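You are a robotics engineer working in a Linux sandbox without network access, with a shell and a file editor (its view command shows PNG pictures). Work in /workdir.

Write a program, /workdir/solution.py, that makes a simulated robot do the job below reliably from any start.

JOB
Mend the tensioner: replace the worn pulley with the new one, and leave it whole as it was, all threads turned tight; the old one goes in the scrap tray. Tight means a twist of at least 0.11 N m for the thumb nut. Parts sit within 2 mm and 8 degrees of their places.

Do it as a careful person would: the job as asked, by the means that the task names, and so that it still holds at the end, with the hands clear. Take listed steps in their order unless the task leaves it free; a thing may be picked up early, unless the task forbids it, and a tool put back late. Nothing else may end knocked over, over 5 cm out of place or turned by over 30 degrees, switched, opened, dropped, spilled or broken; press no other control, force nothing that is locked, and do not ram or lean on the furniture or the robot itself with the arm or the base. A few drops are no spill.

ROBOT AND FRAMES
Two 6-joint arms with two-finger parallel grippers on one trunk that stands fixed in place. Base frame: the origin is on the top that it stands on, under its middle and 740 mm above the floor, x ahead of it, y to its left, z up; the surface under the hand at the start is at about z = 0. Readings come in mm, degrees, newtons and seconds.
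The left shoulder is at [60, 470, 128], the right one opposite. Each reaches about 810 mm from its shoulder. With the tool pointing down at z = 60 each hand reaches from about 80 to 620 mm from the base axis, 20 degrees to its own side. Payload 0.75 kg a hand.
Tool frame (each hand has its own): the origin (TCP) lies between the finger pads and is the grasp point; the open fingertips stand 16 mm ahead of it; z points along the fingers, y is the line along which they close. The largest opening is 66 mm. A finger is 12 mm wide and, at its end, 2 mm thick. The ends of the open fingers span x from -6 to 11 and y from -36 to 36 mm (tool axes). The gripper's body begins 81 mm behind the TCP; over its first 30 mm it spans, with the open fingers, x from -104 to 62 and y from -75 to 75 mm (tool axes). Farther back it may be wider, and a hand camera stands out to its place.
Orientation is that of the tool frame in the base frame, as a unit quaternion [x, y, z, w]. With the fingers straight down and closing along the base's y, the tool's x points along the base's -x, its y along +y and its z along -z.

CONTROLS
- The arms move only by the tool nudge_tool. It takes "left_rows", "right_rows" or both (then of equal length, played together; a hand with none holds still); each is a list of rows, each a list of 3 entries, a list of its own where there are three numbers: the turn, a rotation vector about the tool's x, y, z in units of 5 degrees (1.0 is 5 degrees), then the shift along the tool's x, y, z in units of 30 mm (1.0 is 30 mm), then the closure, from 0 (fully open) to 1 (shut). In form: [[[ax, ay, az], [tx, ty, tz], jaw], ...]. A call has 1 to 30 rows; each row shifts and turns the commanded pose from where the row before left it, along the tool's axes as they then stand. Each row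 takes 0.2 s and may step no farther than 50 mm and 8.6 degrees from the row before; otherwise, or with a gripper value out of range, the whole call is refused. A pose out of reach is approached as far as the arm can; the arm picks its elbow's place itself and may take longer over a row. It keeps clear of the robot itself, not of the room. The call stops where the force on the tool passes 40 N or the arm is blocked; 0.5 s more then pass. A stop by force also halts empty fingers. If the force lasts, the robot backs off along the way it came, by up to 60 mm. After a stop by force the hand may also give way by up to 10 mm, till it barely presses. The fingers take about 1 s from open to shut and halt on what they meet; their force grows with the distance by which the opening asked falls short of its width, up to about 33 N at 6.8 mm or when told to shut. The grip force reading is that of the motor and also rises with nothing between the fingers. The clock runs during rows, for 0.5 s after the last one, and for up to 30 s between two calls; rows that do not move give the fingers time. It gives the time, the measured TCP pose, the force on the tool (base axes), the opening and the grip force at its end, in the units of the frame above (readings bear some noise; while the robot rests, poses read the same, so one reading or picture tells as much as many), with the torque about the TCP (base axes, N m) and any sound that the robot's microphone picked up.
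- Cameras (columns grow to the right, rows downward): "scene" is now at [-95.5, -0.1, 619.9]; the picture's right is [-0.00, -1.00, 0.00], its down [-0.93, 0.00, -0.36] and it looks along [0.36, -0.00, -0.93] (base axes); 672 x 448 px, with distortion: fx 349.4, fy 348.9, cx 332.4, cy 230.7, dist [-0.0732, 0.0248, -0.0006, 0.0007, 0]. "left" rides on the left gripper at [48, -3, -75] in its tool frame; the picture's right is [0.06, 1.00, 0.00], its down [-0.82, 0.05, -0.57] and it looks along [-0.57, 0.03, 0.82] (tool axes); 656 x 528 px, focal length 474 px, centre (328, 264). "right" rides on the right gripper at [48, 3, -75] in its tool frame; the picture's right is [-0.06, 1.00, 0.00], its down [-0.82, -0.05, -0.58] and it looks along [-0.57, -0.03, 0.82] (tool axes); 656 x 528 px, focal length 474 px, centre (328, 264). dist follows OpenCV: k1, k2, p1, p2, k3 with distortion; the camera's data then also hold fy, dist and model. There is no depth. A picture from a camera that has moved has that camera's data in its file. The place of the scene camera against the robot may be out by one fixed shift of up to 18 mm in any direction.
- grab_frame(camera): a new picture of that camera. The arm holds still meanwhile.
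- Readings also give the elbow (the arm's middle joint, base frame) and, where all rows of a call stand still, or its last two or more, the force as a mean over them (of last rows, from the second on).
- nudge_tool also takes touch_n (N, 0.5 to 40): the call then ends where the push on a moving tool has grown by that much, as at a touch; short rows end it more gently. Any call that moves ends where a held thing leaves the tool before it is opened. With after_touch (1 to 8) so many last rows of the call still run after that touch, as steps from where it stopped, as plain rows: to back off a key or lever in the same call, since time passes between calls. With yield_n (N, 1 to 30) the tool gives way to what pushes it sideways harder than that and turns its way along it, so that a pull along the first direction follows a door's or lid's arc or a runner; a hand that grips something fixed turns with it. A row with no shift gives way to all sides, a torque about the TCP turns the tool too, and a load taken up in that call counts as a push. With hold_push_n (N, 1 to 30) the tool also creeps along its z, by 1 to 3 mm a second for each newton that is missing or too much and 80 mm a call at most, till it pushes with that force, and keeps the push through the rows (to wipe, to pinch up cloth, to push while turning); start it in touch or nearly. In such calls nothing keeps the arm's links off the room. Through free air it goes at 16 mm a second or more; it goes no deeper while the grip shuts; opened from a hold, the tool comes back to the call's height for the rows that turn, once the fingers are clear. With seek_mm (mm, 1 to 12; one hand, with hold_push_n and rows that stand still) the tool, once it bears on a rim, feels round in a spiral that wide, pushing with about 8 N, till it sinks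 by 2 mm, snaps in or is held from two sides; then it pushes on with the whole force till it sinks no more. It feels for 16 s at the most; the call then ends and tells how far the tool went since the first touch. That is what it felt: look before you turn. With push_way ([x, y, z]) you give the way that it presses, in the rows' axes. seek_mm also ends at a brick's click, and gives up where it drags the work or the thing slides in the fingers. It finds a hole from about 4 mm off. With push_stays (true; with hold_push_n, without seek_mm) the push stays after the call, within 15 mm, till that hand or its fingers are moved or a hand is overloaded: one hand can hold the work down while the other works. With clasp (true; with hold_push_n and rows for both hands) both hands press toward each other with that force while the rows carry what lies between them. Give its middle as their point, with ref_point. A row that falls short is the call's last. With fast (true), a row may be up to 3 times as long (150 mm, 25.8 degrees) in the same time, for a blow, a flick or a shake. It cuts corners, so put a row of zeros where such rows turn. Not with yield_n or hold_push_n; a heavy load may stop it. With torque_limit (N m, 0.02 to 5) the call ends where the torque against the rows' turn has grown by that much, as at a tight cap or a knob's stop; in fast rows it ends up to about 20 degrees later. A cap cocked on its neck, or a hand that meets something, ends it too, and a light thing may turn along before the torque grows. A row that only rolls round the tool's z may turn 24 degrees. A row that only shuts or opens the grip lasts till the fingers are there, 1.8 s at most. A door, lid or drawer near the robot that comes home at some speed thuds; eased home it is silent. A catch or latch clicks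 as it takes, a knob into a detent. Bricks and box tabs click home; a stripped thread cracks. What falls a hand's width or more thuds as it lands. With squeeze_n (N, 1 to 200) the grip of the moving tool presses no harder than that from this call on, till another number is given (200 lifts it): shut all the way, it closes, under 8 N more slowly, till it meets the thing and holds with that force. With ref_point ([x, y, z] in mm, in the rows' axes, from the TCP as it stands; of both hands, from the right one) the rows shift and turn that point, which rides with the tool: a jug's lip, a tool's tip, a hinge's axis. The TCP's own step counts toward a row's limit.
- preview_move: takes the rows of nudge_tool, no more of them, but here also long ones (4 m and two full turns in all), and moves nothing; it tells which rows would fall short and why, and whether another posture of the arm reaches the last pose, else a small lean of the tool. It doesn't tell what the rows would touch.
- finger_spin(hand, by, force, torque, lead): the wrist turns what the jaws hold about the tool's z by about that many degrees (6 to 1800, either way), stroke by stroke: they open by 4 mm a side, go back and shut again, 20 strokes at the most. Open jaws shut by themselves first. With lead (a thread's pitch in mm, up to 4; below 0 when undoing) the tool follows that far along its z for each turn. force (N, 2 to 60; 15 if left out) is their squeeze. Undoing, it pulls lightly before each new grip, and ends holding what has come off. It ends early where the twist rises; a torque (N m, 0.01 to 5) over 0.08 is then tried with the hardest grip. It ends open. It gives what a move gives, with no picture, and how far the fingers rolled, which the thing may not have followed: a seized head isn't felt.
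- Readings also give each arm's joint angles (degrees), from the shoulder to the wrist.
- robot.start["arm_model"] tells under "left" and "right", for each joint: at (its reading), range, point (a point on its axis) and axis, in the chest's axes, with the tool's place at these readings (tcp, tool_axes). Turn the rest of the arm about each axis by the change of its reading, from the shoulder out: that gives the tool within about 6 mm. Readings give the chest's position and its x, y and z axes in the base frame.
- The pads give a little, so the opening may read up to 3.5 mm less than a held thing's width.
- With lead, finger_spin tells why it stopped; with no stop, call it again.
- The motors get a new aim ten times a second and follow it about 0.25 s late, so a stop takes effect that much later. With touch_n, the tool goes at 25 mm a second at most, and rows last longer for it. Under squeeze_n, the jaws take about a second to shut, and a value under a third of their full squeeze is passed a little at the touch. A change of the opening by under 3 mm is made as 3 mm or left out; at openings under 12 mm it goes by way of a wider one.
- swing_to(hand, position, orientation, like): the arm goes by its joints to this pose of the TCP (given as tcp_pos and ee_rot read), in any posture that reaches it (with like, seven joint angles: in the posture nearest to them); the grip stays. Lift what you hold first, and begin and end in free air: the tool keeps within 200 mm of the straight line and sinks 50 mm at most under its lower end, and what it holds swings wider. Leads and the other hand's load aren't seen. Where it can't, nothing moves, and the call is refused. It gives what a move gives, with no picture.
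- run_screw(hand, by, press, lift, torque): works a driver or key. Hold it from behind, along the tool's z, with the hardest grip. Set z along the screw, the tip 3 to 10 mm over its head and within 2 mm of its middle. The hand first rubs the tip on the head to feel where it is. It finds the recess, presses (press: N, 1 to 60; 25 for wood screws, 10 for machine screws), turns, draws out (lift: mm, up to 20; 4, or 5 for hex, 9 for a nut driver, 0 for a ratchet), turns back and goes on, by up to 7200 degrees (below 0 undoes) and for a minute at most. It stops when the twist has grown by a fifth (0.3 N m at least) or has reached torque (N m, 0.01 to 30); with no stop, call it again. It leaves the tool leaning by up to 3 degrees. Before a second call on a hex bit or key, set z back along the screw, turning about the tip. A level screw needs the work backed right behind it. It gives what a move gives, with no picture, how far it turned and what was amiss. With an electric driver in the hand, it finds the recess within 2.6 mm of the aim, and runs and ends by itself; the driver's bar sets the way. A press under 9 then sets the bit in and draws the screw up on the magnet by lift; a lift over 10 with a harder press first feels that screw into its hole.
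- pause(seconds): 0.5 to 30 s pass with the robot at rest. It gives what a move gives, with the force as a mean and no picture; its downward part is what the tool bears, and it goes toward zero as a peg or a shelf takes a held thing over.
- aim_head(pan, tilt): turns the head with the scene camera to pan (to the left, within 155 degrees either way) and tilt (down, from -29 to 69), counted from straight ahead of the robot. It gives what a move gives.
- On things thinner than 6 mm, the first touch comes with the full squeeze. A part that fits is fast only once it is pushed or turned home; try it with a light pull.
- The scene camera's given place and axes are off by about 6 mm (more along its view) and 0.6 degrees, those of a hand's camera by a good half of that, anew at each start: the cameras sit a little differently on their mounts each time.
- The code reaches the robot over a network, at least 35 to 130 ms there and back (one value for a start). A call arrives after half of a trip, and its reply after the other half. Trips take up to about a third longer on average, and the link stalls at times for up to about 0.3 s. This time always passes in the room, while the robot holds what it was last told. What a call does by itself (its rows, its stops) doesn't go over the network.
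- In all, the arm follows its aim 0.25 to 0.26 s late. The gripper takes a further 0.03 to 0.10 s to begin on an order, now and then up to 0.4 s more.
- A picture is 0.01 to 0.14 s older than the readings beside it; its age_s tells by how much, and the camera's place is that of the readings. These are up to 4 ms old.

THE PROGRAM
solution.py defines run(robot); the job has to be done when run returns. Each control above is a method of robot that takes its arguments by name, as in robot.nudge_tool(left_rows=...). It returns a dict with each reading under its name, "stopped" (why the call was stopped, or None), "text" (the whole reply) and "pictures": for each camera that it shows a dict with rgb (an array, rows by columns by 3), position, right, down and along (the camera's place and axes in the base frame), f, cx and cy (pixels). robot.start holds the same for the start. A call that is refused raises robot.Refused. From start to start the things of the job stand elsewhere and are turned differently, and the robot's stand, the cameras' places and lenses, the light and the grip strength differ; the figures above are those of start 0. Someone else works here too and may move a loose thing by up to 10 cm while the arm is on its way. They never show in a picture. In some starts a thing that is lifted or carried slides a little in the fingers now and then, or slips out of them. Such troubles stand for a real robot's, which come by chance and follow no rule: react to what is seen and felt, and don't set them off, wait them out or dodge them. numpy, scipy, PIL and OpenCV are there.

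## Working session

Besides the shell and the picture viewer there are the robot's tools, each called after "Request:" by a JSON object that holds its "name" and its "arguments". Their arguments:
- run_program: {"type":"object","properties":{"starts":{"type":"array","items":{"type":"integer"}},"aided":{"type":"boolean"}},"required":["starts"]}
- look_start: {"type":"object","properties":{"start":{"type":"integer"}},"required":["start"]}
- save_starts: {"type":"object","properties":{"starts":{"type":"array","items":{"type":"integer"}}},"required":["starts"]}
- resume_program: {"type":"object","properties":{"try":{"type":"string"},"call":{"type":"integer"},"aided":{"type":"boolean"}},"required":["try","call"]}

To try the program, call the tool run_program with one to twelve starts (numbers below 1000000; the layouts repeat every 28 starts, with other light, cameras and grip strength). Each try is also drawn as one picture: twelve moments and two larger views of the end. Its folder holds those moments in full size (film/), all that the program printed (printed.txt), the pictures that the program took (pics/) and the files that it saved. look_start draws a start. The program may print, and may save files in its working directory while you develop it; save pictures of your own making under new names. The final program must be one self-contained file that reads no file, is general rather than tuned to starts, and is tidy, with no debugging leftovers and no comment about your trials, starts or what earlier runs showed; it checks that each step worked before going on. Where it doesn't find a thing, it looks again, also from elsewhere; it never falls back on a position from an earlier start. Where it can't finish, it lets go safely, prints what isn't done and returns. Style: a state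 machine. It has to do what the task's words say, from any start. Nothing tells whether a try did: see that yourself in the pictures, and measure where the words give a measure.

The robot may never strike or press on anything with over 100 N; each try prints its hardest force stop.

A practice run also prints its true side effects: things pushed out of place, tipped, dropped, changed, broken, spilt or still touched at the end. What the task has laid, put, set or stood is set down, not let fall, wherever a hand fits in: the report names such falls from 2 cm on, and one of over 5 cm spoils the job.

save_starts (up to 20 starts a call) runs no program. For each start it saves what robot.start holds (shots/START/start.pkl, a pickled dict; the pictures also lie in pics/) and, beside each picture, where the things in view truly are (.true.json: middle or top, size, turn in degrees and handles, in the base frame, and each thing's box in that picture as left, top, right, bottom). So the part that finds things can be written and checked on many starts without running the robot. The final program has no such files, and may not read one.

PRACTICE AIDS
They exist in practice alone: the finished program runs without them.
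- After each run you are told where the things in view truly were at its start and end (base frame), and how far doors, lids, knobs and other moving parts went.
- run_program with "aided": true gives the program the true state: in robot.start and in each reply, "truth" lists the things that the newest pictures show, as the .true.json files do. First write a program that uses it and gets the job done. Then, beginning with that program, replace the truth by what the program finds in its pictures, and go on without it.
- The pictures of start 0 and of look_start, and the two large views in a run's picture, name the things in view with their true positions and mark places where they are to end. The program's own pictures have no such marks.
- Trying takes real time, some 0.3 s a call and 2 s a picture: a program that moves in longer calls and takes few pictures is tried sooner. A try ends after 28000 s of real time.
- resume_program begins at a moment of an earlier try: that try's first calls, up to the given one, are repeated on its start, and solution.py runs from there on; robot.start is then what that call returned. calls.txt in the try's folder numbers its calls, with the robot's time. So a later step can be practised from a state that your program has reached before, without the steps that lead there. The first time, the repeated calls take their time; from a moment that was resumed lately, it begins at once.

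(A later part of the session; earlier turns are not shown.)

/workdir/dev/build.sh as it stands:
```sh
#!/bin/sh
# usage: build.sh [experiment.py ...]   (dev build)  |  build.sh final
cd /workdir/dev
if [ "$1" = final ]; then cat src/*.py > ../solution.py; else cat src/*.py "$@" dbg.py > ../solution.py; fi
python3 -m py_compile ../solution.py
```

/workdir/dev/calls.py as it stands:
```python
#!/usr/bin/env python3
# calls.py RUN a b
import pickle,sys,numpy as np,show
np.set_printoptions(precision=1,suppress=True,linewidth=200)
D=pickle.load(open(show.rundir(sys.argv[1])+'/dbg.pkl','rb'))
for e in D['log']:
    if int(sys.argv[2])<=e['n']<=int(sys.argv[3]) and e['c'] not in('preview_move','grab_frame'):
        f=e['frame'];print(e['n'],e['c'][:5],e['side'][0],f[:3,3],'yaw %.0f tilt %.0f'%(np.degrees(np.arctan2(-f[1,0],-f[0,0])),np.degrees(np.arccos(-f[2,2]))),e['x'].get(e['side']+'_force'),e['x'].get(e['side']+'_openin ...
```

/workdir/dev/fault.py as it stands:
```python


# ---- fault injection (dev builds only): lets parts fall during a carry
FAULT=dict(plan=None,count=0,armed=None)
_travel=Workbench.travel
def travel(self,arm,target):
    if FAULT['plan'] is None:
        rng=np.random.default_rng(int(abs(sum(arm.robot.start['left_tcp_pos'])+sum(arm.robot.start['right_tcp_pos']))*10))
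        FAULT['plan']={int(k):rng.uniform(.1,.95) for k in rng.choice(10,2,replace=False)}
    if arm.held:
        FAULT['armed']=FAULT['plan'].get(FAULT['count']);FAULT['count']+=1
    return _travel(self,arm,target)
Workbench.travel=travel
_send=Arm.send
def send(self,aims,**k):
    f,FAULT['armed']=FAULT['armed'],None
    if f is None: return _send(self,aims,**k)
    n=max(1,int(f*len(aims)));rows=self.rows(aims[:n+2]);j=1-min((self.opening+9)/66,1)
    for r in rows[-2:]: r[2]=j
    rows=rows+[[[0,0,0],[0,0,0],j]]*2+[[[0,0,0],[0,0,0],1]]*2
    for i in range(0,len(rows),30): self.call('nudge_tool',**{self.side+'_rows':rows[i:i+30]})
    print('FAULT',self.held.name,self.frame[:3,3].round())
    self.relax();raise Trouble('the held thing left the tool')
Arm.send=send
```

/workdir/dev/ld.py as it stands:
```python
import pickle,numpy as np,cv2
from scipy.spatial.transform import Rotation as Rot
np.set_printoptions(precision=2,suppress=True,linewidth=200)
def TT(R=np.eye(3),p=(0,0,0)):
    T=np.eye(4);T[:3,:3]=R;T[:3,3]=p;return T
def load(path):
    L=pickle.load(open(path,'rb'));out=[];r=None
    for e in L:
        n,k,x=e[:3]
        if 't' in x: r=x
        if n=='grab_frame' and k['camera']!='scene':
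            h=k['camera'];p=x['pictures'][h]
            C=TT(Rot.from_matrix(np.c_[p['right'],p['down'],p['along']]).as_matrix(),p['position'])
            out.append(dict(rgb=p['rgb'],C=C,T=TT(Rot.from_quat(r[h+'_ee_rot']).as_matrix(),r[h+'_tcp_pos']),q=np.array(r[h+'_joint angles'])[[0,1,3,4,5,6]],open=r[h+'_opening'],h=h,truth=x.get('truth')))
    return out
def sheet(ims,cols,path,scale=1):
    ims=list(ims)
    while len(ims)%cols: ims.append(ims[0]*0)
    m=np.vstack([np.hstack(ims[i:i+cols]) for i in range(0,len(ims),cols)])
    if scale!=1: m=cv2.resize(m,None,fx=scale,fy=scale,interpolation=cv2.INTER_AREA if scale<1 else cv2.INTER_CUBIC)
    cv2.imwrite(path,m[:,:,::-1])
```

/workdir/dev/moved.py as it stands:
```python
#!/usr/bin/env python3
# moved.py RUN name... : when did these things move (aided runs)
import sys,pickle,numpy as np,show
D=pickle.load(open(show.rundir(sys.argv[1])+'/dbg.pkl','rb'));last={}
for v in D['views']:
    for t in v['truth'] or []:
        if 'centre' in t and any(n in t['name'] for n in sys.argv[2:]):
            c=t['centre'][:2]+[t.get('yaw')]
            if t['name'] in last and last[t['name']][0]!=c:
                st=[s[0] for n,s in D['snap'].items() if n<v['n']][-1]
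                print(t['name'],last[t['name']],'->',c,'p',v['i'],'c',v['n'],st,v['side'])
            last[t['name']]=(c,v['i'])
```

Request:
{"name": "run_program", "arguments": {"starts": [26,27,28,29,30,31,32,34,35,36,37,38], "aided": true}}

```text
start 26: the program ran to its end; ended at 732 s after 492 calls; force stops 2, the hardest at 40 N; side effects: none; picture: runs/025_start26/film.png
truly, at the start (base frame, mm): tensioner arm middle [140.0, 46.0, 33.0], turned -84.0 degrees; pulley middle [86.0, 228.0, 21.0], turned -111.0 degrees; pulley middle [144.0, 12.0, 45.0], turned -84.0 degrees; cage side plate middle [140.0, 46.0, 55.0], turned -84.0 degrees; thumb nut middle [136.0, 79.0, 64.0], turned -84.0 degrees; thumb nut middle [144.0, 12.0, 64.0], turned -84.0 degrees; worn pulley middle [136.0, 79.0, 45.0], turned -84.0 degrees; scrap tray top [115.0, -230.0, 4.0], turned -102.0 degrees; tensioner leaflet middle [397.0, 10.0, 133.0], turned -81.0 degrees; scrap tray middle [115.0, -230.0, 13.0], turned -102.0 degrees; spare part board middle [86.0, 228.0, 12.0], turned -111.0 degrees
truly, at the end (base frame, mm): tensioner arm middle [140.0, 46.0, 33.0], turned -84.0 degrees; pulley middle [136.0, 79.0, 45.0], turned -86.0 degrees; pulley middle [144.0, 12.0, 45.0], turned -84.0 degrees; bearing cover middle [137.0, 79.0, 51.0], turned -111.0 degrees; bearing cover middle [144.0, 12.0, 51.0], turned -84.0 degrees; cage side plate middle [160.0, 90.0, 24.0], turned -77.0 degrees; thumb nut middle [6.0, 147.0, 7.0], turned -121.0 degrees; thumb nut middle [186.0, 191.0, 7.0], turned -134.0 degrees; worn pulley middle [118.0, -230.0, 8.0], turned -27.0 degrees; scrap tray top [117.0, -226.0, 4.0], turned -102.0 degrees; orange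 t-shirt middle [303.0, -550.0, 30.0], its own corners (two of the hem, then the upper outer ends) [[226.0, -529.0, 2.0], [292.0, -579.0, 5.0], [291.0, -636.0, 1.0], [248.0, -461.0, 1.0]], the middle of its top edge [402.0, -575.0, 9.0], 18% lying open; spare part board middle [87.0, 229.0, 12.0], turned -111.0 degrees; scrap tray middle [117.0, -226.0, 13.0], turned -102.0 degrees; tensioner leaflet middle [397.0, 10.0, 133.0], turned -81.0 degrees
[460s c292] FAULT new pulley [ 88. 237.  86.]
[461s c293] MOUNT: the held thing left the tool
[588s c396] FAULT side plate [143.  71.  85.]
[589s c397] MOUNT: the held thing left the tool
[670s c426] PICK_UP: the left hand does not get into place
[677s c435] PICK_UP: the left hand does not get into place
[684s c444] PICK_UP: the left hand does not get into place
[693s c453] PICK_UP: the left arm stopped: stopped in row 5 (left hand): the force on the tool passed its limit at 40 N (the readings are from after the stop); the commanded pose is now the measured one
[700s c462] PICK_UP: the left hand does not get into place
[708s c471] PICK_UP: the left hand does not get into place
[716s c480] PICK_UP: the left hand does not get into place
[724s c489] PICK_UP: the left arm stopped: stopped in row 5 (left hand): the force on the tool passed its limit at 40 N (the readings are from after the stop); the commanded pose is now the measured one
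[732s c492] Not done: the side plate is not in its final state, the first thumb nut is not in its final state, the second thumb nut is not in its final state
[732s c492] END

start 27: the program ran to its end; ended at 2242 s after 704 calls; force stops 0; side effects: none; picture: runs/025_start27/film.png
truly, at the start (base frame, mm): tensioner arm middle [154.0, 41.0, 33.0], turned -55.0 degrees; pulley middle [103.0, 260.0, 21.0], turned -53.0 degrees; pulley middle [174.0, 13.0, 45.0], turned -55.0 degrees; cage side plate middle [154.0, 41.0, 55.0], turned -55.0 degrees; thumb nut middle [135.0, 69.0, 64.0], turned -55.0 degrees; thumb nut middle [174.0, 13.0, 64.0], turned -55.0 degrees; worn pulley middle [135.0, 69.0, 45.0], turned -55.0 degrees; scrap tray top [89.0, -175.0, 4.0], turned -82.0 degrees; tensioner leaflet middle [388.0, 81.0, 133.0], turned -80.0 degrees; scrap tray middle [89.0, -175.0, 13.0], turned -82.0 degrees; spare part board middle [103.0, 260.0, 12.0], turned -53.0 degrees; orange t-shirt middle [303.0, -500.0, 30.0], its own corners (two of the hem, then the upper outer ends) [[226.0, -479.0, 2.0], [292.0, -529.0, 5.0], [291.0, -586.0, 1.0], [248.0, -411.0, 1.0]], the middle of its top edge [402.0, -525.0, 9.0], 18% lying open
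truly, at the end (base frame, mm): tensioner arm middle [154.0, 41.0, 33.0], turned -55.0 degrees; pulley middle [103.0, 260.0, 21.0], turned -53.0 degrees; pulley middle [174.0, 13.0, 45.0], turned -55.0 degrees; bearing cover middle [135.0, 69.0, 51.0], turned 10.0 degrees; bearing cover middle [174.0, 13.0, 51.0], turned -55.0 degrees; cage side plate middle [80.0, 101.0, 20.0], turned -113.0 degrees; thumb nut middle [37.0, 165.0, 7.0], turned -97.0 degrees; thumb nut middle [191.0, 164.0, 7.0], turned -108.0 degrees; worn pulley middle [135.0, 69.0, 45.0], turned -55.0 degrees; scrap tray top [89.0, -175.0, 4.0], turned -82.0 degrees; orange t-shirt middle [303.0, -500.0, 30.0], its own corners (two of the hem, then the upper outer ends) [[226.0, -479.0, 2.0], [292.0, -529.0, 5.0], [291.0, -586.0, 1.0], [248.0, -411.0, 1.0]], the middle of its top edge [402.0, -525.0, 9.0], 18% lying open; spare part board middle [103.0, 260.0, 12.0], turned -53.0 degrees; tensioner leaflet middle [463.0, 104.0, 133.0], turned -96.0 degrees; scrap tray middle [89.0, -175.0, 13.0], turned -82.0 degrees
[315s c205] FAULT side plate [ 73. 112.  88.]
[316s c206] SET_ASIDE: the held thing left the tool
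[558s c281] SEARCH: the side plate is not in sight
[789s c349] SEARCH: the side plate is not in sight
[1036s c416] SEARCH: the side plate is not in sight
[1244s c472] SEARCH: the side plate is not in sight
[1506s c529] SEARCH: the side plate is not in sight
[1744s c586] SEARCH: the side plate is not in sight
[2012s c643] SEARCH: the side plate is not in sight
[2222s c700] SEARCH: the side plate is not in sight
[2242s c704] Not done: the worn pulley is not in its final state, the new pulley is not in its final state, the bearing cover is not in its final state, the side plate is not in its final state, the first thumb nut is not in its final state, the second thumb nut is not in its final state
[2242s c704] END

start 28: the program ran to its end; ended at 1011 s after 763 calls; force stops 0; side effects: none; picture: runs/025_start28/film.png
truly, at the start (base frame, mm): tensioner arm middle [174.0, 110.0, 33.0], turned -97.0 degrees; pulley middle [138.0, 294.0, 21.0], turned -103.0 degrees; pulley middle [170.0, 76.0, 45.0], turned -97.0 degrees; cage side plate middle [174.0, 110.0, 55.0], turned -97.0 degrees; thumb nut middle [178.0, 144.0, 64.0], turned -97.0 degrees; thumb nut middle [170.0, 76.0, 64.0], turned -97.0 degrees; worn pulley middle [178.0, 144.0, 45.0], turned -97.0 degrees; scrap tray top [150.0, -110.0, 4.0], turned -79.0 degrees; orange t-shirt middle [303.0, -500.0, 30.0], its own corners (two of the hem, then the upper outer ends) [[226.0, -479.0, 2.0], [292.0, -529.0, 5.0], [291.0, -586.0, 1.0], [248.0, -411.0, 1.0]], the middle of its top edge [402.0, -525.0, 9.0], 18% lying open; spare part board middle [138.0, 294.0, 12.0], turned -103.0 degrees; tensioner leaflet middle [390.0, 45.0, 133.0], turned -93.0 degrees
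truly, at the end (base frame, mm): tensioner arm middle [168.0, 115.0, 33.0], turned -100.0 degrees; pulley middle [174.0, 148.0, 45.0], turned 79.0 degrees; pulley middle [162.0, 81.0, 45.0], turned -100.0 degrees; cage side plate middle [168.0, 115.0, 55.0], turned -100.0 degrees; thumb nut middle [175.0, 148.0, 64.0], turned -156.0 degrees; thumb nut middle [162.0, 81.0, 64.0], turned -165.0 degrees; worn pulley middle [150.0, -110.0, 8.0], turned -169.0 degrees; scrap tray top [150.0, -110.0, 4.0], turned -79.0 degrees; orange t-shirt middle [303.0, -500.0, 30.0], its own corners (two of the hem, then the upper outer ends) [[226.0, -479.0, 2.0], [292.0, -529.0, 5.0], [291.0, -586.0, 1.0], [248.0, -411.0, 1.0]], the middle of its top edge [402.0, -525.0, 9.0], 18% lying open; spare part board middle [135.0, 295.0, 12.0], turned -105.0 degrees; scrap tray middle [150.0, -110.0, 13.0], turned -79.0 degrees; tensioner leaflet middle [390.0, 45.0, 133.0], turned -93.0 degrees
[268s c164] FAULT first thumb nut [  3. 161.  88.]
[268s c165] SET_ASIDE: the held thing left the tool
[399s c269] FAULT new pulley [154. 173.  88.]
[399s c270] MOUNT: the held thing left the tool
[468s c324] PICK_UP: the bearing cover is not in sight
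[759s c568] The first thumb nut is tight at 0.27 N m.
[979s c746] The second thumb nut is tight at 0.23 N m.
[1011s c763] The tensioner is mended.
[1011s c763] END

start 29: the program ran to its end; ended at 1062 s after 614 calls; force stops 0; side effects: none; picture: runs/025_start29/film.png
truly, at the start (base frame, mm): tensioner arm middle [122.0, 33.0, 33.0], turned -101.0 degrees; pulley middle [138.0, 226.0, 21.0], turned -91.0 degrees; pulley middle [115.0, 0.0, 45.0], turned -101.0 degrees; cage side plate middle [122.0, 33.0, 55.0], turned -101.0 degrees; thumb nut middle [129.0, 67.0, 64.0], turned -101.0 degrees; thumb nut middle [115.0, 0.0, 64.0], turned -101.0 degrees; worn pulley middle [129.0, 67.0, 45.0], turned -101.0 degrees; scrap tray top [155.0, -201.0, 4.0], turned -102.0 degrees; tensioner leaflet middle [390.0, -37.0, 133.0], turned -98.0 degrees; scrap tray middle [155.0, -201.0, 13.0], turned -102.0 degrees; spare part board middle [138.0, 226.0, 12.0], turned -91.0 degrees
truly, at the end (base frame, mm): tensioner arm middle [122.0, 33.0, 33.0], turned -101.0 degrees; pulley middle [138.0, 226.0, 21.0], turned -91.0 degrees; pulley middle [115.0, 0.0, 45.0], turned -101.0 degrees; cage side plate middle [122.0, 33.0, 55.0], turned -101.0 degrees; thumb nut middle [129.0, 67.0, 64.0], turned -101.0 degrees; thumb nut middle [116.0, 33.0, 64.0], turned 142.0 degrees; worn pulley middle [129.0, 67.0, 45.0], turned -101.0 degrees; scrap tray top [155.0, -201.0, 4.0], turned -102.0 degrees; orange t-shirt middle [303.0, -550.0, 30.0], its own corners (two of the hem, then the upper outer ends) [[226.0, -529.0, 2.0], [292.0, -579.0, 5.0], [291.0, -636.0, 1.0], [248.0, -461.0, 1.0]], the middle of its top edge [402.0, -575.0,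 9.0], 18% lying open; scrap tray middle [155.0, -201.0, 13.0], turned -102.0 degrees; spare part board middle [138.0, 226.0, 12.0], turned -91.0 degrees; tensioner leaflet middle [390.0, -37.0, 133.0], turned -98.0 degrees
[149s c87] FAULT second thumb nut [108.  -7.  88.]
[150s c88] SET_ASIDE: the held thing left the tool
[288s c167] SEARCH: the second thumb nut is not in sight
[408s c233] SEARCH: the second thumb nut is not in sight
[518s c296] SEARCH: the second thumb nut is not in sight
[624s c359] SEARCH: the second thumb nut is not in sight
[732s c422] SEARCH: the second thumb nut is not in sight
[838s c485] SEARCH: the second thumb nut is not in sight
[946s c548] SEARCH: the second thumb nut is not in sight
[1053s c611] SEARCH: the second thumb nut is not in sight
[1062s c614] Not done: the worn pulley is not in its final state, the new pulley is not in its final state, the bearing cover is not in its final state, the side plate is not in its final state, the first thumb nut is not in its final state, the second thumb nut is not in its final state
[1062s c614] END

start 30: the program ran to its end; ended at 1064 s after 765 calls; force stops 0; side effects: none; picture: runs/025_start30/film.png
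truly, at the start (base frame, mm): tensioner arm middle [151.0, 34.0, 33.0], turned -55.0 degrees; pulley middle [97.0, 238.0, 21.0], turned -103.0 degrees; pulley middle [171.0, 7.0, 45.0], turned -55.0 degrees; cage side plate middle [151.0, 34.0, 55.0], turned -55.0 degrees; thumb nut middle [132.0, 62.0, 64.0], turned -55.0 degrees; thumb nut middle [171.0, 7.0, 64.0], turned -55.0 degrees; worn pulley middle [132.0, 62.0, 45.0], turned -55.0 degrees; scrap tray top [106.0, -156.0, 4.0], turned -74.0 degrees; tensioner leaflet middle [388.0, 35.0, 133.0], turned -95.0 degrees; scrap tray middle [106.0, -156.0, 13.0], turned -74.0 degrees; spare part board middle [97.0, 238.0, 12.0], turned -103.0 degrees
truly, at the end (base frame, mm): tensioner arm middle [151.0, 38.0, 33.0], turned -54.0 degrees; pulley middle [132.0, 65.0, 45.0], turned -114.0 degrees; pulley middle [171.0, 11.0, 45.0], turned -54.0 degrees; cage side plate middle [152.0, 38.0, 55.0], turned -54.0 degrees; thumb nut middle [131.0, 66.0, 64.0], turned -116.0 degrees; thumb nut middle [171.0, 11.0, 64.0], turned -111.0 degrees; worn pulley middle [104.0, -154.0, 8.0], turned -59.0 degrees; scrap tray top [104.0, -153.0, 4.0], turned -74.0 degrees; orange t-shirt middle [303.0, -550.0, 30.0], its own corners (two of the hem, then the upper outer ends) [[226.0, -529.0, 2.0], [292.0, -579.0, 5.0], [291.0, -636.0, 1.0], [248.0, -461.0, 1.0]], the middle of its top edge [402.0, -575.0, 9.0], 18% lying open; spare part board middle [97.0, 238.0, 12.0], turned -103.0 degrees; scrap tray middle [104.0, -153.0, 13.0], turned -74.0 degrees; tensioner leaflet middle [388.0, 35.0, 133.0], turned -95.0 degrees
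[323s c198] FAULT side plate [-13. 205.  89.]
[324s c199] SET_ASIDE: the held thing left the tool
[504s c328] FAULT bearing cover [118.  93.  90.]
[505s c329] MOUNT: the held thing left the tool
[844s c600] The first thumb nut is tight at 0.31 N m.
[1047s c759] The second thumb nut is tight at 0.25 N m.
[1064s c765] The tensioner is mended.
[1064s c765] END

start 31: the program ran to its end; ended at 1019 s after 573 calls; force stops 0; side effects: none; picture: runs/025_start31/film.png
truly, at the start (base frame, mm): tensioner arm middle [184.0, 30.0, 33.0], turned -69.0 degrees; pulley middle [74.0, 211.0, 21.0], turned -97.0 degrees; pulley middle [196.0, -1.0, 45.0], turned -69.0 degrees; cage side plate middle [184.0, 30.0, 55.0], turned -69.0 degrees; thumb nut middle [172.0, 62.0, 64.0], turned -69.0 degrees; thumb nut middle [196.0, -1.0, 64.0], turned -69.0 degrees; worn pulley middle [172.0, 62.0, 45.0], turned -69.0 degrees; scrap tray top [145.0, -211.0, 4.0], turned -120.0 degrees; tensioner leaflet middle [397.0, 36.0, 133.0], turned -86.0 degrees; scrap tray middle [145.0, -211.0, 13.0], turned -120.0 degrees; spare part board middle [74.0, 211.0, 12.0], turned -97.0 degrees; orange t-shirt middle [304.0, -550.0, 30.0], its own corners (two of the hem, then the upper outer ends) [[226.0, -529.0, 2.0], [292.0, -579.0, 5.0], [291.0, -636.0, 1.0], [248.0, -461.0, 1.0]], the middle of its top edge [402.0, -575.0, 9.0], 18% lying open
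truly, at the end (base frame, mm): tensioner arm middle [184.0, 30.0, 33.0], turned -69.0 degrees; pulley middle [74.0, 211.0, 21.0], turned -97.0 degrees; pulley middle [196.0, -1.0, 45.0], turned -69.0 degrees; cage side plate middle [184.0, 30.0, 55.0], turned -69.0 degrees; thumb nut middle [172.0, 62.0, 64.0], turned -69.0 degrees; thumb nut middle [277.0, 214.0, 11.0], turned 22.0 degrees; worn pulley middle [172.0, 62.0, 45.0], turned -69.0 degrees; scrap tray top [145.0, -211.0, 4.0], turned -120.0 degrees; orange t-shirt middle [304.0, -550.0, 30.0], its own corners (two of the hem, then the upper outer ends) [[226.0, -529.0, 2.0], [292.0, -579.0, 5.0], [291.0, -636.0, 1.0], [248.0, -461.0, 1.0]], the middle of its top edge [402.0, -575.0, 9.0], 18% lying open; scrap tray middle [145.0, -211.0, 13.0], turned -120.0 degrees; spare part board middle [74.0, 211.0, 12.0], turned -97.0 degrees; tensioner leaflet middle [397.0, 36.0, 133.0], turned -86.0 degrees
[150s c88] FAULT second thumb nut [213. 191.  34.]
[151s c89] SET_ASIDE: the held thing left the tool
[266s c156] SEARCH: the second thumb nut is not in sight
[383s c221] SEARCH: the second thumb nut is not in sight
[485s c278] SEARCH: the second thumb nut is not in sight
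[588s c335] SEARCH: the second thumb nut is not in sight
[692s c392] SEARCH: the second thumb nut is not in sight
[800s c455] SEARCH: the second thumb nut is not in sight
[904s c512] SEARCH: the second thumb nut is not in sight
[1008s c569] SEARCH: the second thumb nut is not in sight
[1019s c573] Not done: the worn pulley is not in its final state, the new pulley is not in its final state, the bearing cover is not in its final state, the side plate is not in its final state, the first thumb nut is not in its final state, the second thumb nut is not in its final state
[1019s c573] END

start 32: the program ran to its end; ended at 1553 s after 977 calls; force stops 0; side effects: none; picture: runs/025_start32/film.png
truly, at the start (base frame, mm): tensioner arm middle [141.0, 35.0, 33.0], turned -106.0 degrees; pulley middle [115.0, 208.0, 21.0], turned -95.0 degrees; pulley middle [132.0, 2.0, 45.0], turned -106.0 degrees; cage side plate middle [141.0, 35.0, 55.0], turned -106.0 degrees; thumb nut middle [151.0, 67.0, 64.0], turned -106.0 degrees; thumb nut middle [132.0, 2.0, 64.0], turned -106.0 degrees; worn pulley middle [151.0, 67.0, 45.0], turned -106.0 degrees; scrap tray top [92.0, -147.0, 4.0], turned -92.0 degrees; tensioner leaflet middle [366.0, -27.0, 133.0], turned -82.0 degrees; spare part board middle [115.0, 208.0, 12.0], turned -95.0 degrees; scrap tray middle [92.0, -147.0, 13.0], turned -92.0 degrees
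truly, at the end (base frame, mm): tensioner arm middle [141.0, 35.0, 33.0], turned -106.0 degrees; pulley middle [151.0, 68.0, 45.0], turned -106.0 degrees; pulley middle [132.0, 2.0, 45.0], turned -106.0 degrees; cage side plate middle [141.0, 35.0, 55.0], turned -106.0 degrees; thumb nut middle [137.0, 106.0, 29.0], turned -164.0 degrees; thumb nut middle [1.0, 174.0, 7.0], turned -136.0 degrees; worn pulley middle [91.0, -149.0, 8.0], turned -166.0 degrees; scrap tray top [92.0, -150.0, 4.0], turned -92.0 degrees; orange t-shirt middle [304.0, -550.0, 30.0], its own corners (two of the hem, then the upper outer ends) [[226.0, -529.0, 2.0], [292.0, -579.0, 5.0], [291.0, -636.0, 1.0], [248.0, -461.0, 1.0]], the middle of its top edge [402.0, -575.0, 9.0], 18% lying open; spare part board middle [116.0, 210.0, 12.0], turned -95.0 degrees; scrap tray middle [92.0, -150.0, 13.0], turned -92.0 degrees; tensioner leaflet middle [386.0, -17.0, 133.0], turned -87.0 degrees
[496s c333] FAULT bearing cover [178.  89.  89.]
[497s c334] MOUNT: the held thing left the tool
[650s c456] FAULT first thumb nut [153.  63.  86.]
[651s c457] MOUNT: the held thing left the tool
[738s c526] MOUNT: the first thumb nut is not in sight
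[845s c589] SEARCH: the first thumb nut is not in sight
[958s c652] SEARCH: the first thumb nut is not in sight
[1067s c714] SEARCH: the first thumb nut is not in sight
[1181s c778] SEARCH: the first thumb nut is not in sight
[1301s c843] SEARCH: the first thumb nut is not in sight
[1421s c908] SEARCH: the first thumb nut is not in sight
[1541s c973] SEARCH: the first thumb nut is not in sight
[1553s c977] Not done: the first thumb nut is not in its final state, the second thumb nut is not in its final state
[1553s c977] END

start 34: the program ran to its end; ended at 1047 s after 747 calls; force stops 0; side effects: none; picture: runs/025_start34/film.png
truly, at the start (base frame, mm): tensioner arm middle [189.0, 71.0, 33.0], turned -82.0 degrees; pulley middle [68.0, 284.0, 21.0], turned -78.0 degrees; pulley middle [194.0, 38.0, 45.0], turned -82.0 degrees; cage side plate middle [189.0, 71.0, 55.0], turned -82.0 degrees; thumb nut middle [185.0, 105.0, 64.0], turned -82.0 degrees; thumb nut middle [194.0, 38.0, 64.0], turned -82.0 degrees; worn pulley middle [185.0, 105.0, 45.0], turned -82.0 degrees; scrap tray top [115.0, -132.0, 4.0], turned -86.0 degrees; tensioner leaflet middle [394.0, 91.0, 133.0], turned -100.0 degrees; scrap tray middle [115.0, -132.0, 13.0], turned -86.0 degrees; spare part board middle [68.0, 284.0, 12.0], turned -78.0 degrees; orange t-shirt middle [303.0, -450.0, 30.0], its own corners (two of the hem, then the upper outer ends) [[226.0, -429.0, 2.0], [292.0, -479.0, 5.0], [291.0, -536.0, 1.0], [248.0, -361.0, 1.0]], the middle of its top edge [402.0, -475.0, 9.0], 18% lying open
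truly, at the end (base frame, mm): tensioner arm middle [187.0, 75.0, 33.0], turned -83.0 degrees; pulley middle [182.0, 109.0, 45.0], turned -83.0 degrees; pulley middle [191.0, 41.0, 45.0], turned -83.0 degrees; cage side plate middle [186.0, 75.0, 55.0], turned -83.0 degrees; thumb nut middle [182.0, 109.0, 64.0], turned -145.0 degrees; thumb nut middle [191.0, 41.0, 64.0], turned -160.0 degrees; worn pulley middle [114.0, -130.0, 8.0], turned -130.0 degrees; scrap tray top [113.0, -127.0, 4.0], turned -86.0 degrees; orange t-shirt middle [303.0, -450.0, 30.0], its own corners (two of the hem, then the upper outer ends) [[226.0, -429.0, 2.0], [292.0, -479.0, 5.0], [291.0, -536.0, 1.0], [248.0, -361.0, 1.0]], the middle of its top edge [402.0, -475.0, 9.0], 18% lying open; spare part board middle [69.0, 284.0, 12.0], turned -78.0 degrees; tensioner leaflet middle [394.0, 91.0, 133.0], turned -100.0 degrees; scrap tray middle [113.0, -127.0, 13.0], turned -86.0 degrees
[157s c90] FAULT second thumb nut [101. 119.  36.]
[158s c91] SET_ASIDE: the held thing left the tool
[788s c559] The first thumb nut is tight at 0.30 N m.
[810s c575] FAULT second thumb nut [104. 117.  88.]
[811s c576] MOUNT: the held thing left the tool
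[1030s c741] The second thumb nut is tight at 0.33 N m.
[1047s c747] The tensioner is mended.
[1047s c747] END

start 35: the program ran to its end; ended at 1598 s after 722 calls; force stops 0; side effects: none; picture: runs/025_start35/film.png
truly, at the start (base frame, mm): tensioner arm middle [101.0, 101.0, 33.0], turned -89.0 degrees; pulley middle [152.0, 317.0, 21.0], turned -113.0 degrees; pulley middle [102.0, 67.0, 45.0], turned -89.0 degrees; cage side plate middle [101.0, 101.0, 55.0], turned -89.0 degrees; thumb nut middle [100.0, 135.0, 64.0], turned -89.0 degrees; thumb nut middle [102.0, 67.0, 64.0], turned -89.0 degrees; worn pulley middle [100.0, 135.0, 45.0], turned -89.0 degrees; scrap tray top [137.0, -104.0, 4.0], turned -87.0 degrees; orange t-shirt middle [303.0, -450.0, 30.0], its own corners (two of the hem, then the upper outer ends) [[226.0, -429.0, 2.0], [292.0, -479.0, 5.0], [291.0, -536.0, 1.0], [248.0, -361.0, 1.0]], the middle of its top edge [402.0, -475.0, 9.0], 18% lying open; spare part board middle [152.0, 317.0, 12.0], turned -113.0 degrees; tensioner leaflet middle [380.0, 60.0, 133.0], turned -78.0 degrees
truly, at the end (base frame, mm): tensioner arm middle [101.0, 101.0, 33.0], turned -89.0 degrees; pulley middle [152.0, 317.0, 21.0], turned -113.0 degrees; pulley middle [102.0, 67.0, 45.0], turned -89.0 degrees; bearing cover middle [204.0, 127.0, 2.0], turned -158.0 degrees; bearing cover middle [102.0, 67.0, 51.0], turned -89.0 degrees; cage side plate middle [288.0, 406.0, 2.0], turned -15.0 degrees; thumb nut middle [8.0, 198.0, 7.0], turned -170.0 degrees; thumb nut middle [201.0, 45.0, 7.0], turned -124.0 degrees; worn pulley middle [105.0, 112.0, 58.0], turned -82.0 degrees; scrap tray top [137.0, -104.0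, 4.0], turned -87.0 degrees; orange t-shirt middle [303.0, -450.0, 30.0], its own corners (two of the hem, then the upper outer ends) [[226.0, -429.0, 2.0], [292.0, -479.0, 5.0], [291.0, -536.0, 1.0], [248.0, -361.0, 1.0]], the middle of its top edge [402.0, -475.0, 9.0], 18% lying open; spare part board middle [152.0, 317.0, 12.0], turned -113.0 degrees; tensioner leaflet middle [380.0, 60.0, 133.0], turned -78.0 degrees; scrap tray middle [137.0, -104.0, 13.0], turned -87.0 degrees
[383s c251] FAULT worn pulley [111.  62.  88.]
[383s c252] SCRAP: the held thing left the tool
[542s c321] SEARCH: the worn pulley is not in sight
[683s c376] SEARCH: the worn pulley is not in sight
[821s c433] SEARCH: the worn pulley is not in sight
[964s c490] SEARCH: the worn pulley is not in sight
[1109s c547] SEARCH: the worn pulley is not in sight
[1254s c604] SEARCH: the worn pulley is not in sight
[1403s c661] SEARCH: the worn pulley is not in sight
[1581s c718] SEARCH: the worn pulley is not in sight
[1598s c722] Not done: the worn pulley is not in its final state, the new pulley is not in its final state, the bearing cover is not in its final state, the side plate is not in its final state, the first thumb nut is not in its final state, the second thumb nut is not in its final state
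[1598s c722] END

start 36: the program ran to its end; ended at 1419 s after 858 calls; force stops 0; side effects: none; picture: runs/025_start36/film.png
truly, at the start (base frame, mm): tensioner arm middle [187.0, 55.0, 33.0], turned -111.0 degrees; pulley middle [112.0, 260.0, 21.0], turned -93.0 degrees; pulley middle [175.0, 23.0, 45.0], turned -111.0 degrees; cage side plate middle [187.0, 55.0, 55.0], turned -111.0 degrees; thumb nut middle [199.0, 87.0, 64.0], turned -111.0 degrees; thumb nut middle [175.0, 23.0, 64.0], turned -111.0 degrees; worn pulley middle [199.0, 87.0, 45.0], turned -111.0 degrees; scrap tray top [90.0, -229.0, 4.0], turned -120.0 degrees; tensioner leaflet middle [385.0, -46.0, 133.0], turned -92.0 degrees; scrap tray middle [90.0, -229.0, 13.0], turned -120.0 degrees; spare part board middle [112.0, 260.0, 12.0], turned -93.0 degrees
truly, at the end (base frame, mm): tensioner arm middle [187.0, 55.0, 33.0], turned -111.0 degrees; pulley middle [199.0, 87.0, 45.0], turned -111.0 degrees; pulley middle [175.0, 23.0, 45.0], turned -111.0 degrees; cage side plate middle [187.0, 55.0, 55.0], turned -111.0 degrees; thumb nut middle [211.0, 132.0, 29.0], turned 159.0 degrees; thumb nut middle [114.0, 118.0, 7.0], turned 175.0 degrees; worn pulley middle [92.0, -229.0, 8.0], turned -14.0 degrees; scrap tray top [90.0, -229.0, 4.0], turned -120.0 degrees; orange t-shirt middle [303.0, -550.0, 30.0], its own corners (two of the hem, then the upper outer ends) [[226.0, -529.0, 2.0], [292.0, -579.0, 5.0], [291.0, -636.0, 1.0], [248.0, -461.0, 1.0]], the middle of its top edge [402.0, -575.0, 9.0], 18% lying open; spare part board middle [113.0, 261.0, 12.0], turned -93.0 degrees; scrap tray middle [90.0, -229.0, 13.0], turned -120.0 degrees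; tensioner leaflet middle [385.0, -46.0, 133.0], turned -92.0 degrees
[291s c174] FAULT first thumb nut [242. 206.  23.]
[292s c175] SET_ASIDE: the held thing left the tool
[567s c394] FAULT first thumb nut [216.  96.  88.]
[568s c395] MOUNT: the held thing left the tool
[688s c462] SEARCH: the first thumb nut is not in sight
[804s c526] SEARCH: the first thumb nut is not in sight
[923s c592] SEARCH: the first thumb nut is not in sight
[1043s c657] SEARCH: the first thumb nut is not in sight
[1165s c723] SEARCH: the first thumb nut is not in sight
[1288s c789] SEARCH: the first thumb nut is not in sight
[1410s c855] SEARCH: the first thumb nut is not in sight
[1419s c858] Not done: the first thumb nut is not in its final state, the second thumb nut is not in its final state
[1419s c858] END

start 37: the program ran to its end; ended at 1070 s after 785 calls; force stops 0; side effects: none; picture: runs/025_start37/film.png
truly, at the start (base frame, mm): tensioner arm middle [119.0, 49.0, 33.0], turned -78.0 degrees; pulley middle [105.0, 233.0, 21.0], turned -73.0 degrees; pulley middle [126.0, 16.0, 45.0], turned -78.0 degrees; cage side plate middle [119.0, 49.0, 55.0], turned -78.0 degrees; thumb nut middle [112.0, 82.0, 64.0], turned -78.0 degrees; thumb nut middle [126.0, 16.0, 64.0], turned -78.0 degrees; worn pulley middle [112.0, 82.0, 45.0], turned -78.0 degrees; scrap tray top [139.0, -182.0, 4.0], turned -81.0 degrees; tensioner leaflet middle [387.0, 7.0, 133.0], turned -90.0 degrees; scrap tray middle [139.0, -182.0, 13.0], turned -81.0 degrees; spare part board middle [105.0, 233.0, 12.0], turned -73.0 degrees
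truly, at the end (base frame, mm): tensioner arm middle [118.0, 53.0, 33.0], turned -79.0 degrees; pulley middle [112.0, 87.0, 45.0], turned -79.0 degrees; pulley middle [124.0, 20.0, 45.0], turned -79.0 degrees; cage side plate middle [118.0, 53.0, 55.0], turned -79.0 degrees; thumb nut middle [111.0, 86.0, 64.0], turned -74.0 degrees; thumb nut middle [124.0, 20.0, 64.0], turned -180.0 degrees; worn pulley middle [138.0, -183.0, 8.0], turned -93.0 degrees; scrap tray top [139.0, -182.0, 4.0], turned -81.0 degrees; orange t-shirt middle [304.0, -550.0, 30.0], its own corners (two of the hem, then the upper outer ends) [[226.0, -529.0, 2.0], [292.0, -579.0, 5.0], [291.0, -636.0, 1.0], [248.0, -461.0, 1.0]], the middle of its top edge [402.0, -575.0, 9.0], 18% lying open; spare part board middle [105.0, 233.0, 12.0], turned -73.0 degrees; scrap tray middle [139.0, -182.0, 13.0], turned -81.0 degrees
[310s c195] FAULT side plate [  4. 176.  89.]
[311s c196] SET_ASIDE: the held thing left the tool
[553s c385] PICK_UP: the first thumb nut is not in sight
[805s c578] The first thumb nut is tight at 0.26 N m.
[826s c595] FAULT second thumb nut [166.  31.  89.]
[827s c596] MOUNT: the held thing left the tool
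[1054s c779] The second thumb nut is tight at 0.24 N m.
[1070s c785] The tensioner is mended.
[1070s c785] END

start 38: the program ran to its end; ended at 1801 s after 770 calls; force stops 0; side effects: none; picture: runs/025_start38/film.png
truly, at the start (base frame, mm): tensioner arm middle [188.0, -42.0, 33.0], turned -111.0 degrees; pulley middle [146.0, 167.0, 21.0], turned -86.0 degrees; pulley middle [176.0, -73.0, 45.0], turned -111.0 degrees; cage side plate middle [188.0, -42.0, 55.0], turned -111.0 degrees; thumb nut middle [200.0, -10.0, 64.0], turned -111.0 degrees; thumb nut middle [176.0, -73.0, 64.0], turned -111.0 degrees; worn pulley middle [200.0, -10.0, 45.0], turned -111.0 degrees; scrap tray top [110.0, -227.0, 4.0], turned -79.0 degrees; tensioner leaflet middle [392.0, -81.0, 133.0], turned -94.0 degrees; spare part board middle [146.0, 167.0, 12.0], turned -86.0 degrees; scrap tray middle [110.0, -227.0, 13.0], turned -79.0 degrees
truly, at the end (base frame, mm): tensioner arm middle [188.0, -42.0, 33.0], turned -111.0 degrees; pulley middle [146.0, 167.0, 21.0], turned -86.0 degrees; pulley middle [176.0, -73.0, 45.0], turned -111.0 degrees; bearing cover middle [-6.0, -164.0, 2.0], turned -32.0 degrees; bearing cover middle [176.0, -73.0, 51.0], turned -112.0 degrees; cage side plate middle [309.0, -431.0, 2.0], turned -170.0 degrees; thumb nut middle [9.0, -222.0, 7.0], turned -145.0 degrees; thumb nut middle [201.0, -180.0, 7.0], turned -180.0 degrees; worn pulley middle [158.0, -105.0, 44.0], turned -130.0 degrees; scrap tray top [110.0, -227.0, 4.0], turned -79.0 degrees; orange t-shirt middle [303.0, -650.0, 30.0], its own corners (two of the hem, then the upper outer ends) [[226.0, -629.0, 2.0], [292.0, -679.0, 5.0],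 [291.0, -736.0, 1.0], [248.0, -561.0, 1.0]], the middle of its top edge [402.0, -675.0, 9.0], 18% lying open; scrap tray middle [110.0, -227.0, 13.0], turned -79.0 degrees; spare part board middle [146.0, 167.0, 12.0], turned -86.0 degrees; tensioner leaflet middle [392.0, -81.0, 133.0], turned -94.0 degrees
[391s c243] FAULT worn pulley [ 118. -159.   87.]
[392s c244] SCRAP: the held thing left the tool
[551s c308] SEARCH: the worn pulley is not in sight
[716s c371] SEARCH: the worn pulley is not in sight
[876s c434] SEARCH: the worn pulley is not in sight
[1037s c497] SEARCH: the worn pulley is not in sight
[1197s c560] SEARCH: the worn pulley is not in sight
[1386s c636] SEARCH: the worn pulley is not in sight
[1592s c702] SEARCH: the worn pulley is not in sight
[1783s c766] SEARCH: the worn pulley is not in sight
[1801s c770] Not done: the worn pulley is not in its final state, the new pulley is not in its final state, the bearing cover is not in its final state, the side plate is not in its final state, the first thumb nut is not in its final state, the second thumb nut is not in its final state
[1801s c770] END
```

```bash
cd /workdir/dev
for r in 025_start28 025_start30 025_start37; do echo == $r; python3 moved.py $r "tensioner arm" | cut -c1-170 | tail -12; done;  python3 moved.py 025_start27 leaflet | head -3; python3 moved.py 025_start32 leaflet | head -3; python3 calls.py 025_start28 512 545
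```

```text
== 025_start28
tensioner arm ([174.0, 110.0, -97.0], 105) -> [174.0, 111.0, -97.0] p 106 c 503 tighten left
tensioner arm ([174.0, 111.0, -97.0], 106) -> [173.0, 111.0, -96.0] p 107 c 519 tighten left
tensioner arm ([173.0, 111.0, -96.0], 125) -> [172.0, 112.0, -98.0] p 126 c 664 tighten left
tensioner arm ([172.0, 112.0, -98.0], 126) -> [170.0, 114.0, -99.0] p 127 c 684 tighten left
tensioner arm ([170.0, 114.0, -99.0], 127) -> [168.0, 115.0, -100.0] p 128 c 716 tighten left
== 025_start30
tensioner arm ([151.0, 34.0, -55.0], 8) -> [151.0, 35.0, -54.0] p 9 c 31 unscrew left
tensioner arm ([151.0, 35.0, -54.0], 111) -> [151.0, 36.0, -55.0] p 112 c 537 tighten left
tensioner arm ([151.0, 36.0, -55.0], 131) -> [151.0, 37.0, -54.0] p 132 c 703 tighten left
tensioner arm ([151.0, 37.0, -54.0], 132) -> [151.0, 38.0, -54.0] p 133 c 724 tighten left
== 025_start37
tensioner arm ([119.0, 49.0, -78.0], 108) -> [119.0, 50.0, -79.0] p 109 c 514 tighten left
tensioner arm ([119.0, 50.0, -79.0], 109) -> [119.0, 52.0, -79.0] p 110 c 530 tighten left
tensioner arm ([119.0, 52.0, -79.0], 135) -> [118.0, 53.0, -79.0] p 136 c 723 tighten left
tensioner leaflet ([388.0, 81.0, -80.0], 48) -> [400.0, 88.0, -83.0] p 49 c 249 search left
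tensioner leaflet ([400.0, 88.0, -83.0], 49) -> [409.0, 96.0, -85.0] p 50 c 252 search left
tensioner leaflet ([409.0, 96.0, -85.0], 70) -> [424.0, 94.0, -87.0] p 71 c 336 search left
tensioner leaflet ([366.0, -27.0, -82.0], 175) -> [381.0, -22.0, -85.0] p 176 c 757 search left
tensioner leaflet ([381.0, -22.0, -85.0], 176) -> [386.0, -17.0, -87.0] p 177 c 760 search left
512 nudge l [165.5 138.5  61.1] yaw 16 tilt 1 [2.4, -5.1, 0.5] 20.8 lead [ 0.2 -1.  -0.3  0.1  0.5 -0.2]
513 nudge l [165.5 138.2  61.3] yaw 6 tilt 1 [2.9, -5.9, -0.3] 20.8 lead [ 0.1 -1.  -0.3  0.2  0.6 -0.3]
514 nudge l [165.4 138.   61.3] yaw -5 tilt 1 [2.8, -3.6, -1.6] 20.8 lead [ 0.1 -1.  -0.3  0.2  0.6  0. ]
515 nudge l [165.3 137.7  61.2] yaw -15 tilt 1 [3.7, -6.9, -0.3] 20.8 lead [ 0.2 -1.  -0.3  0.1  0.6  0.3]
516 nudge l [165.2 137.7  61.2] yaw -15 tilt 1 [-1.1, -0.5, 0.5] 20.8 lead [ 0.1 -0.9 -0.4 -0.1  0.1  0.3]
517 nudge l [165.2 137.7  61.2] yaw -15 tilt 1 [-0.7, 2.8, -1.6] 33.8 lead [ 0.1 -0.9 -0.4 -0.1  0.1  0.4]
518 nudge l [165.5 138.1  61.2] yaw 86 tilt 1 [-0.9, 0.2, -0.5] 33.8 lead [ 0.1 -0.8 -0.5 -0.   0.2  0.7]
520 nudge l [163.7 139.8  61. ] yaw 85 tilt 1 [1.2, 0.0, -1.2] 33.8 lead [ 0.3 -1.  -0.3 -0.4  0.4  0.6]
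521 nudge l [163.5 140.1  61. ] yaw 85 tilt 1 [0.8, -2.7, 0.1] 33.8 lead [-0.  -1.  -0.3  0.1 -0.1  0.1]
522 nudge l [163.7 139.7  61. ] yaw 85 tilt 1 [0.6, -2.7, 1.6] 20.5 lead [-0.1 -1.  -0.3  0.1  0.1  0.1]
523 nudge l [163.9 139.7  61. ] yaw 75 tilt 1 [0.7, -4.4, -0.9] 20.5 lead [ 0.  -1.  -0.3  0.1  0.1  0.3]
524 nudge l [164.2 139.7  61. ] yaw 65 tilt 1 [0.3, -1.7, 0.3] 20.5 lead [ 0.  -1.  -0.3  0.1  0.1  0. ]
525 nudge l [164.5 139.5  61.2] yaw 55 tilt 1 [2.1, -1.7, 0.7] 20.3 lead [-0.  -0.9 -0.3  0.2  0.2 -0. ]
526 nudge l [164.7 139.4  61.1] yaw 45 tilt 1 [1.6, -4.1, -0.1] 20.3 lead [-0.  -1.  -0.3  0.3  0.2 -0.2]
527 nudge l [164.9 139.1  61.1] yaw 35 tilt 1 [2.3, -4.7, 0.4] 20.3 lead [-0.  -0.9 -0.3  0.3  0.3 -0.1]
528 nudge l [164.8 138.9  61.2] yaw 25 tilt 1 [2.9, -4.7, 0.6] 20.3 lead [ 0.1 -0.9 -0.3  0.1  0.4 -0.1]
529 nudge l [165.  138.7  61.2] yaw 15 tilt 1 [0.7, -4.0, -1.8] 20.3 lead [ 0.1 -1.  -0.2  0.1  0.3 -0.3]
530 nudge l [165.  138.4  61.1] yaw 5 tilt 1 [2.5, -3.6, 0.0] 20.3 lead [ 0.1 -0.9 -0.3  0.1  0.5  0.1]
531 nudge l [165.1 138.2  61. ] yaw -5 tilt 1 [3.7, -6.6, -1.0] 20.3 lead [ 0.1 -1.  -0.3  0.1  0.5  0.2]
532 nudge l [164.9 138.   60.9] yaw -15 tilt 1 [1.3, -2.9, -0.3] 20.3 lead [ 0.1 -0.9 -0.3  0.1  0.6  0.1]
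533 nudge l [164.9 138.   60.9] yaw -15 tilt 1 [1.0, -1.1, 0.3] 20.3 lead [ 0.  -0.9 -0.3 -0.   0.1  0.1]
534 nudge l [164.7 137.9  60.9] yaw -15 tilt 1 [0.0, 2.1, -1.3] 34.3 lead [-0.  -0.9 -0.3 -0.   0.1  0.2]
535 nudge l [164.5 137.9  60.9] yaw 86 tilt 0 [1.5, -1.3, 0.5] 34.3 lead [-0.  -0.9 -0.4 -0.   0.2  0.6]
537 nudge l [164.1 139.2  61.1] yaw 85 tilt 1 [0.0, -0.1, -0.5] 34.3 lead [ 0.1 -1.  -0.2 -0.   0.4  0.3]
538 nudge l [163.2 140.9  61.3] yaw 85 tilt 1 [-1.2, 1.5, -1.6] 34.3 lead [-0.  -0.9 -0.3  0.1  0.1  0.4]
539 nudge l [163.7 141.   61.3] yaw 86 tilt 1 [-1.3, 2.4, -0.3] 20.3 lead [-0.  -0.9 -0.4  0.2  0.2  0.2]
540 nudge l [164.2 140.9  61. ] yaw 76 tilt 1 [1.1, -1.4, -1.0] 20.3 lead [ 0.1 -1.  -0.3  0.2  0.3 -0.5]
541 pause l [164.2 140.9  61. ] yaw 76 tilt 1 [-0.9, 1.6, -0.5] 20.3 lead [-0.  -1.  -0.3  0.3  0.2 -0.5]
542 pause l [164.2 140.9  61. ] yaw 76 tilt 1 [0.7, 2.4, 0.7] 20.3 lead [-0.  -1.  -0.3  0.3  0.2 -0.5]
543 pause l [164.2 140.9  61. ] yaw 76 tilt 1 [0.9, 0.6, -0.4] 20.3 lead [-0.  -1.  -0.3  0.3  0.2 -0.5]
544 pause l [164.2 140.9  61. ] yaw 76 tilt 1 [-0.5, 1.9, -0.5] 20.3 lead [-0.  -1.  -0.3  0.3  0.2 -0.5]
545 nudge l [164.4 140.8  61. ] yaw 73 tilt 1 [1.6, -2.3, 1.6] 20.3 lead [ 0.1 -1.  -0.3  0.1  0.2 -0.9]
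```

```bash
cd /workdir/dev; grep detect ../runs/025_start27/log.txt | head -16 | sed 's/  */ /g' | cut -c1-150; python3 calls.py 025_start27 244 253 | cut -c1-80; cat show.py | head -40
```

```text
[321s c213 p40] detect side plate [ 72.5 115.76 90.74] True [ 73.63 100.78 17.59] 34 [ 0.94 168. ]
[338s c216 p41] detect side plate [ 73.63 100.78 17.59] False [ 73.63 100.78 17.59] 34 [ 0.98 168. ]
[365s c225 p43] detect side plate [118.92 82.2 0. ] False [ 73.63 100.78 17.59] 34 [ 0.94 99. ]
[379s c228 p44] detect side plate [118.92 82.2 0. ] False [ 73.63 100.78 17.59] 34 [ 0.98 113. ]
[394s c233 p45] detect side plate [ 93.8 264.6 0. ] False [ 73.63 100.78 17.59] 34 [ 0.99 168. ]
[409s c236 p46] detect side plate [ 93.8 264.6 0. ] False [ 73.63 100.78 17.59] 34 [0. 0.]
[427s c241 p47] detect side plate [176.34 0.32 0. ] False [ 73.63 100.78 17.59] 34 [0. 0.]
[442s c244 p48] detect side plate [176.34 0.32 0. ] False [ 73.63 100.78 17.59] 34 [0. 0.]
[457s c249 p49] detect side plate [329.74 225.64] False [ 73.63 100.78 17.59] 34 [0. 0.]
[473s c252 p50] detect side plate [329.74 225.64] False [ 73.63 100.78 17.59] 34 [0. 0.]
[510s c269 p56] detect side plate [ 80.62 -180.34 0. ] False [ 73.63 100.78 17.59] 34 [ 0.01 168. ]
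[525s c272 p57] detect side plate [ 80.62 -180.34 0. ] False [ 73.63 100.78 17.59] 34 [0. 0.]
[542s c277 p58] detect side plate [ 98.51 -255.45] False [ 73.63 100.78 17.59] 34 [ 0.29 56. ]
[558s c280 p59] detect side plate [ 98.51 -255.45] False [ 73.63 100.78 17.59] 34 [0. 0.]
[584s c289 p60] detect side plate [ 73.63 100.78 17.59] False [ 73.63 100.78 17.59] 34 [ 0.97 168. ]
[600s c292 p61] detect side plate [ 73.63 100.78 17.59] False [ 73.63 100.78 17.59] 34 [ 0.98 168. ]
246 swing l [159.7 -10.3 116. ] yaw 34 tilt 0 [0.6, 3.6, -1.9] 65.6 lead [-0.  -
248 nudge l [313.9 238.6 116.1] yaw -42 tilt 0 [3.7, -5.3, 0.4] 65.6 lead [-0.1 
251 nudge l [322.5 206.7 114.9] yaw 68 tilt 0 [-3.0, 4.1, -2.9] 65.6 lead [ 0.2 
#!/usr/bin/env python3
# show.py RUN i,j,k [cols] [scale] [crop x0,x1,y0,y1] [raw]
import sys,glob,pickle,cv2,numpy as np
sys.path.insert(0,'/workdir/dev')
from ld import sheet
def rundir(r): return sorted(glob.glob(f'/workdir/runs/{r}'+('' if '_' in r else '_*')))[0]
def pics(d): return [p for p in sorted(glob.glob(d+'/pics/*.png')+glob.glob(d+'/pics/*.jpg')) if not p.split('/')[-1].startswith('000')]
if __name__=='__main__':
    a=sys.argv;d=rundir(a[1]);V={v['i']:v for v in pickle.load(open(d+'/dbg.pkl','rb'))['views']};F=pics(d)
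    idx=[]
    for t in a[2].split(','): idx+=list(range(int(t.split('-')[0]),int(t.split('-')[-1])+1))
    cols=int(a[3]) if len(a)>3 else 3;s=float(a[4]) if len(a)>4 else .7
    c=[int(x) for x in a[5].split(',')] if len(a)>5 else [0,656,0,528];ims=[]
    for i in idx:
        im=cv2.imread(F[i-1])[c[2]:c[3],c[0]:c[1],::-1];im=(255*(im/255)**.75).astype(np.uint8)
        im=cv2.copyMakeBorder(im,0,c[3]-c[2]-im.shape[0],0,c[1]-c[0]-im.shape[1],0)
        im=cv2.resize(im,None,fx=s,fy=s,interpolation=cv2.INTER_CUBIC if s>1 else cv2.INTER_AREA)
        if len(a)<=6:
          for k,b in V.get(i,{}).get('seen',{}).items():
            for x,o in zip(b['pts'],b['ok']): cv2.circle(im,tuple((((x-[c[0],c[2]]+.5)*s-.5)*16).round().astype(int).tolist()),14,(0,255,0) if o else (255,0,255),-1,cv2.LINE_AA,4)
        ims.append(cv2.putText(im,str(i),(4,im.shape[0]-6),0,.6,(255,255,0),2))
    sheet(ims,min(cols,len(ims)),'/tmp/a.png')
```

```bash
cd /workdir/dev; cat > /tmp/t.py <<'E'
import sys;sys.path.insert(0,'/workdir/dev')
from vlib import *
import glob,json
ims=[]
for r in (26,27,29,31,32,35,36,38):
    f=sorted(glob.glob(f'/workdir/runs/025_start{r}/film/*.png'))[-1]
    im=cv2.imread(f)[140:300,190:430];ims.append(cv2.putText(cv2.resize(im,None,fx=2,fy=2,interpolation=cv2.INTER_CUBIC),str(r),(5,25),0,.8,(0,0,255),2))
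cv2.imwrite('/tmp/a.png',np.vstack([np.hstack(ims[:4]),np.hstack(ims[4:])]))
E
python3 /tmp/t.py
```

```text
(no output)
```

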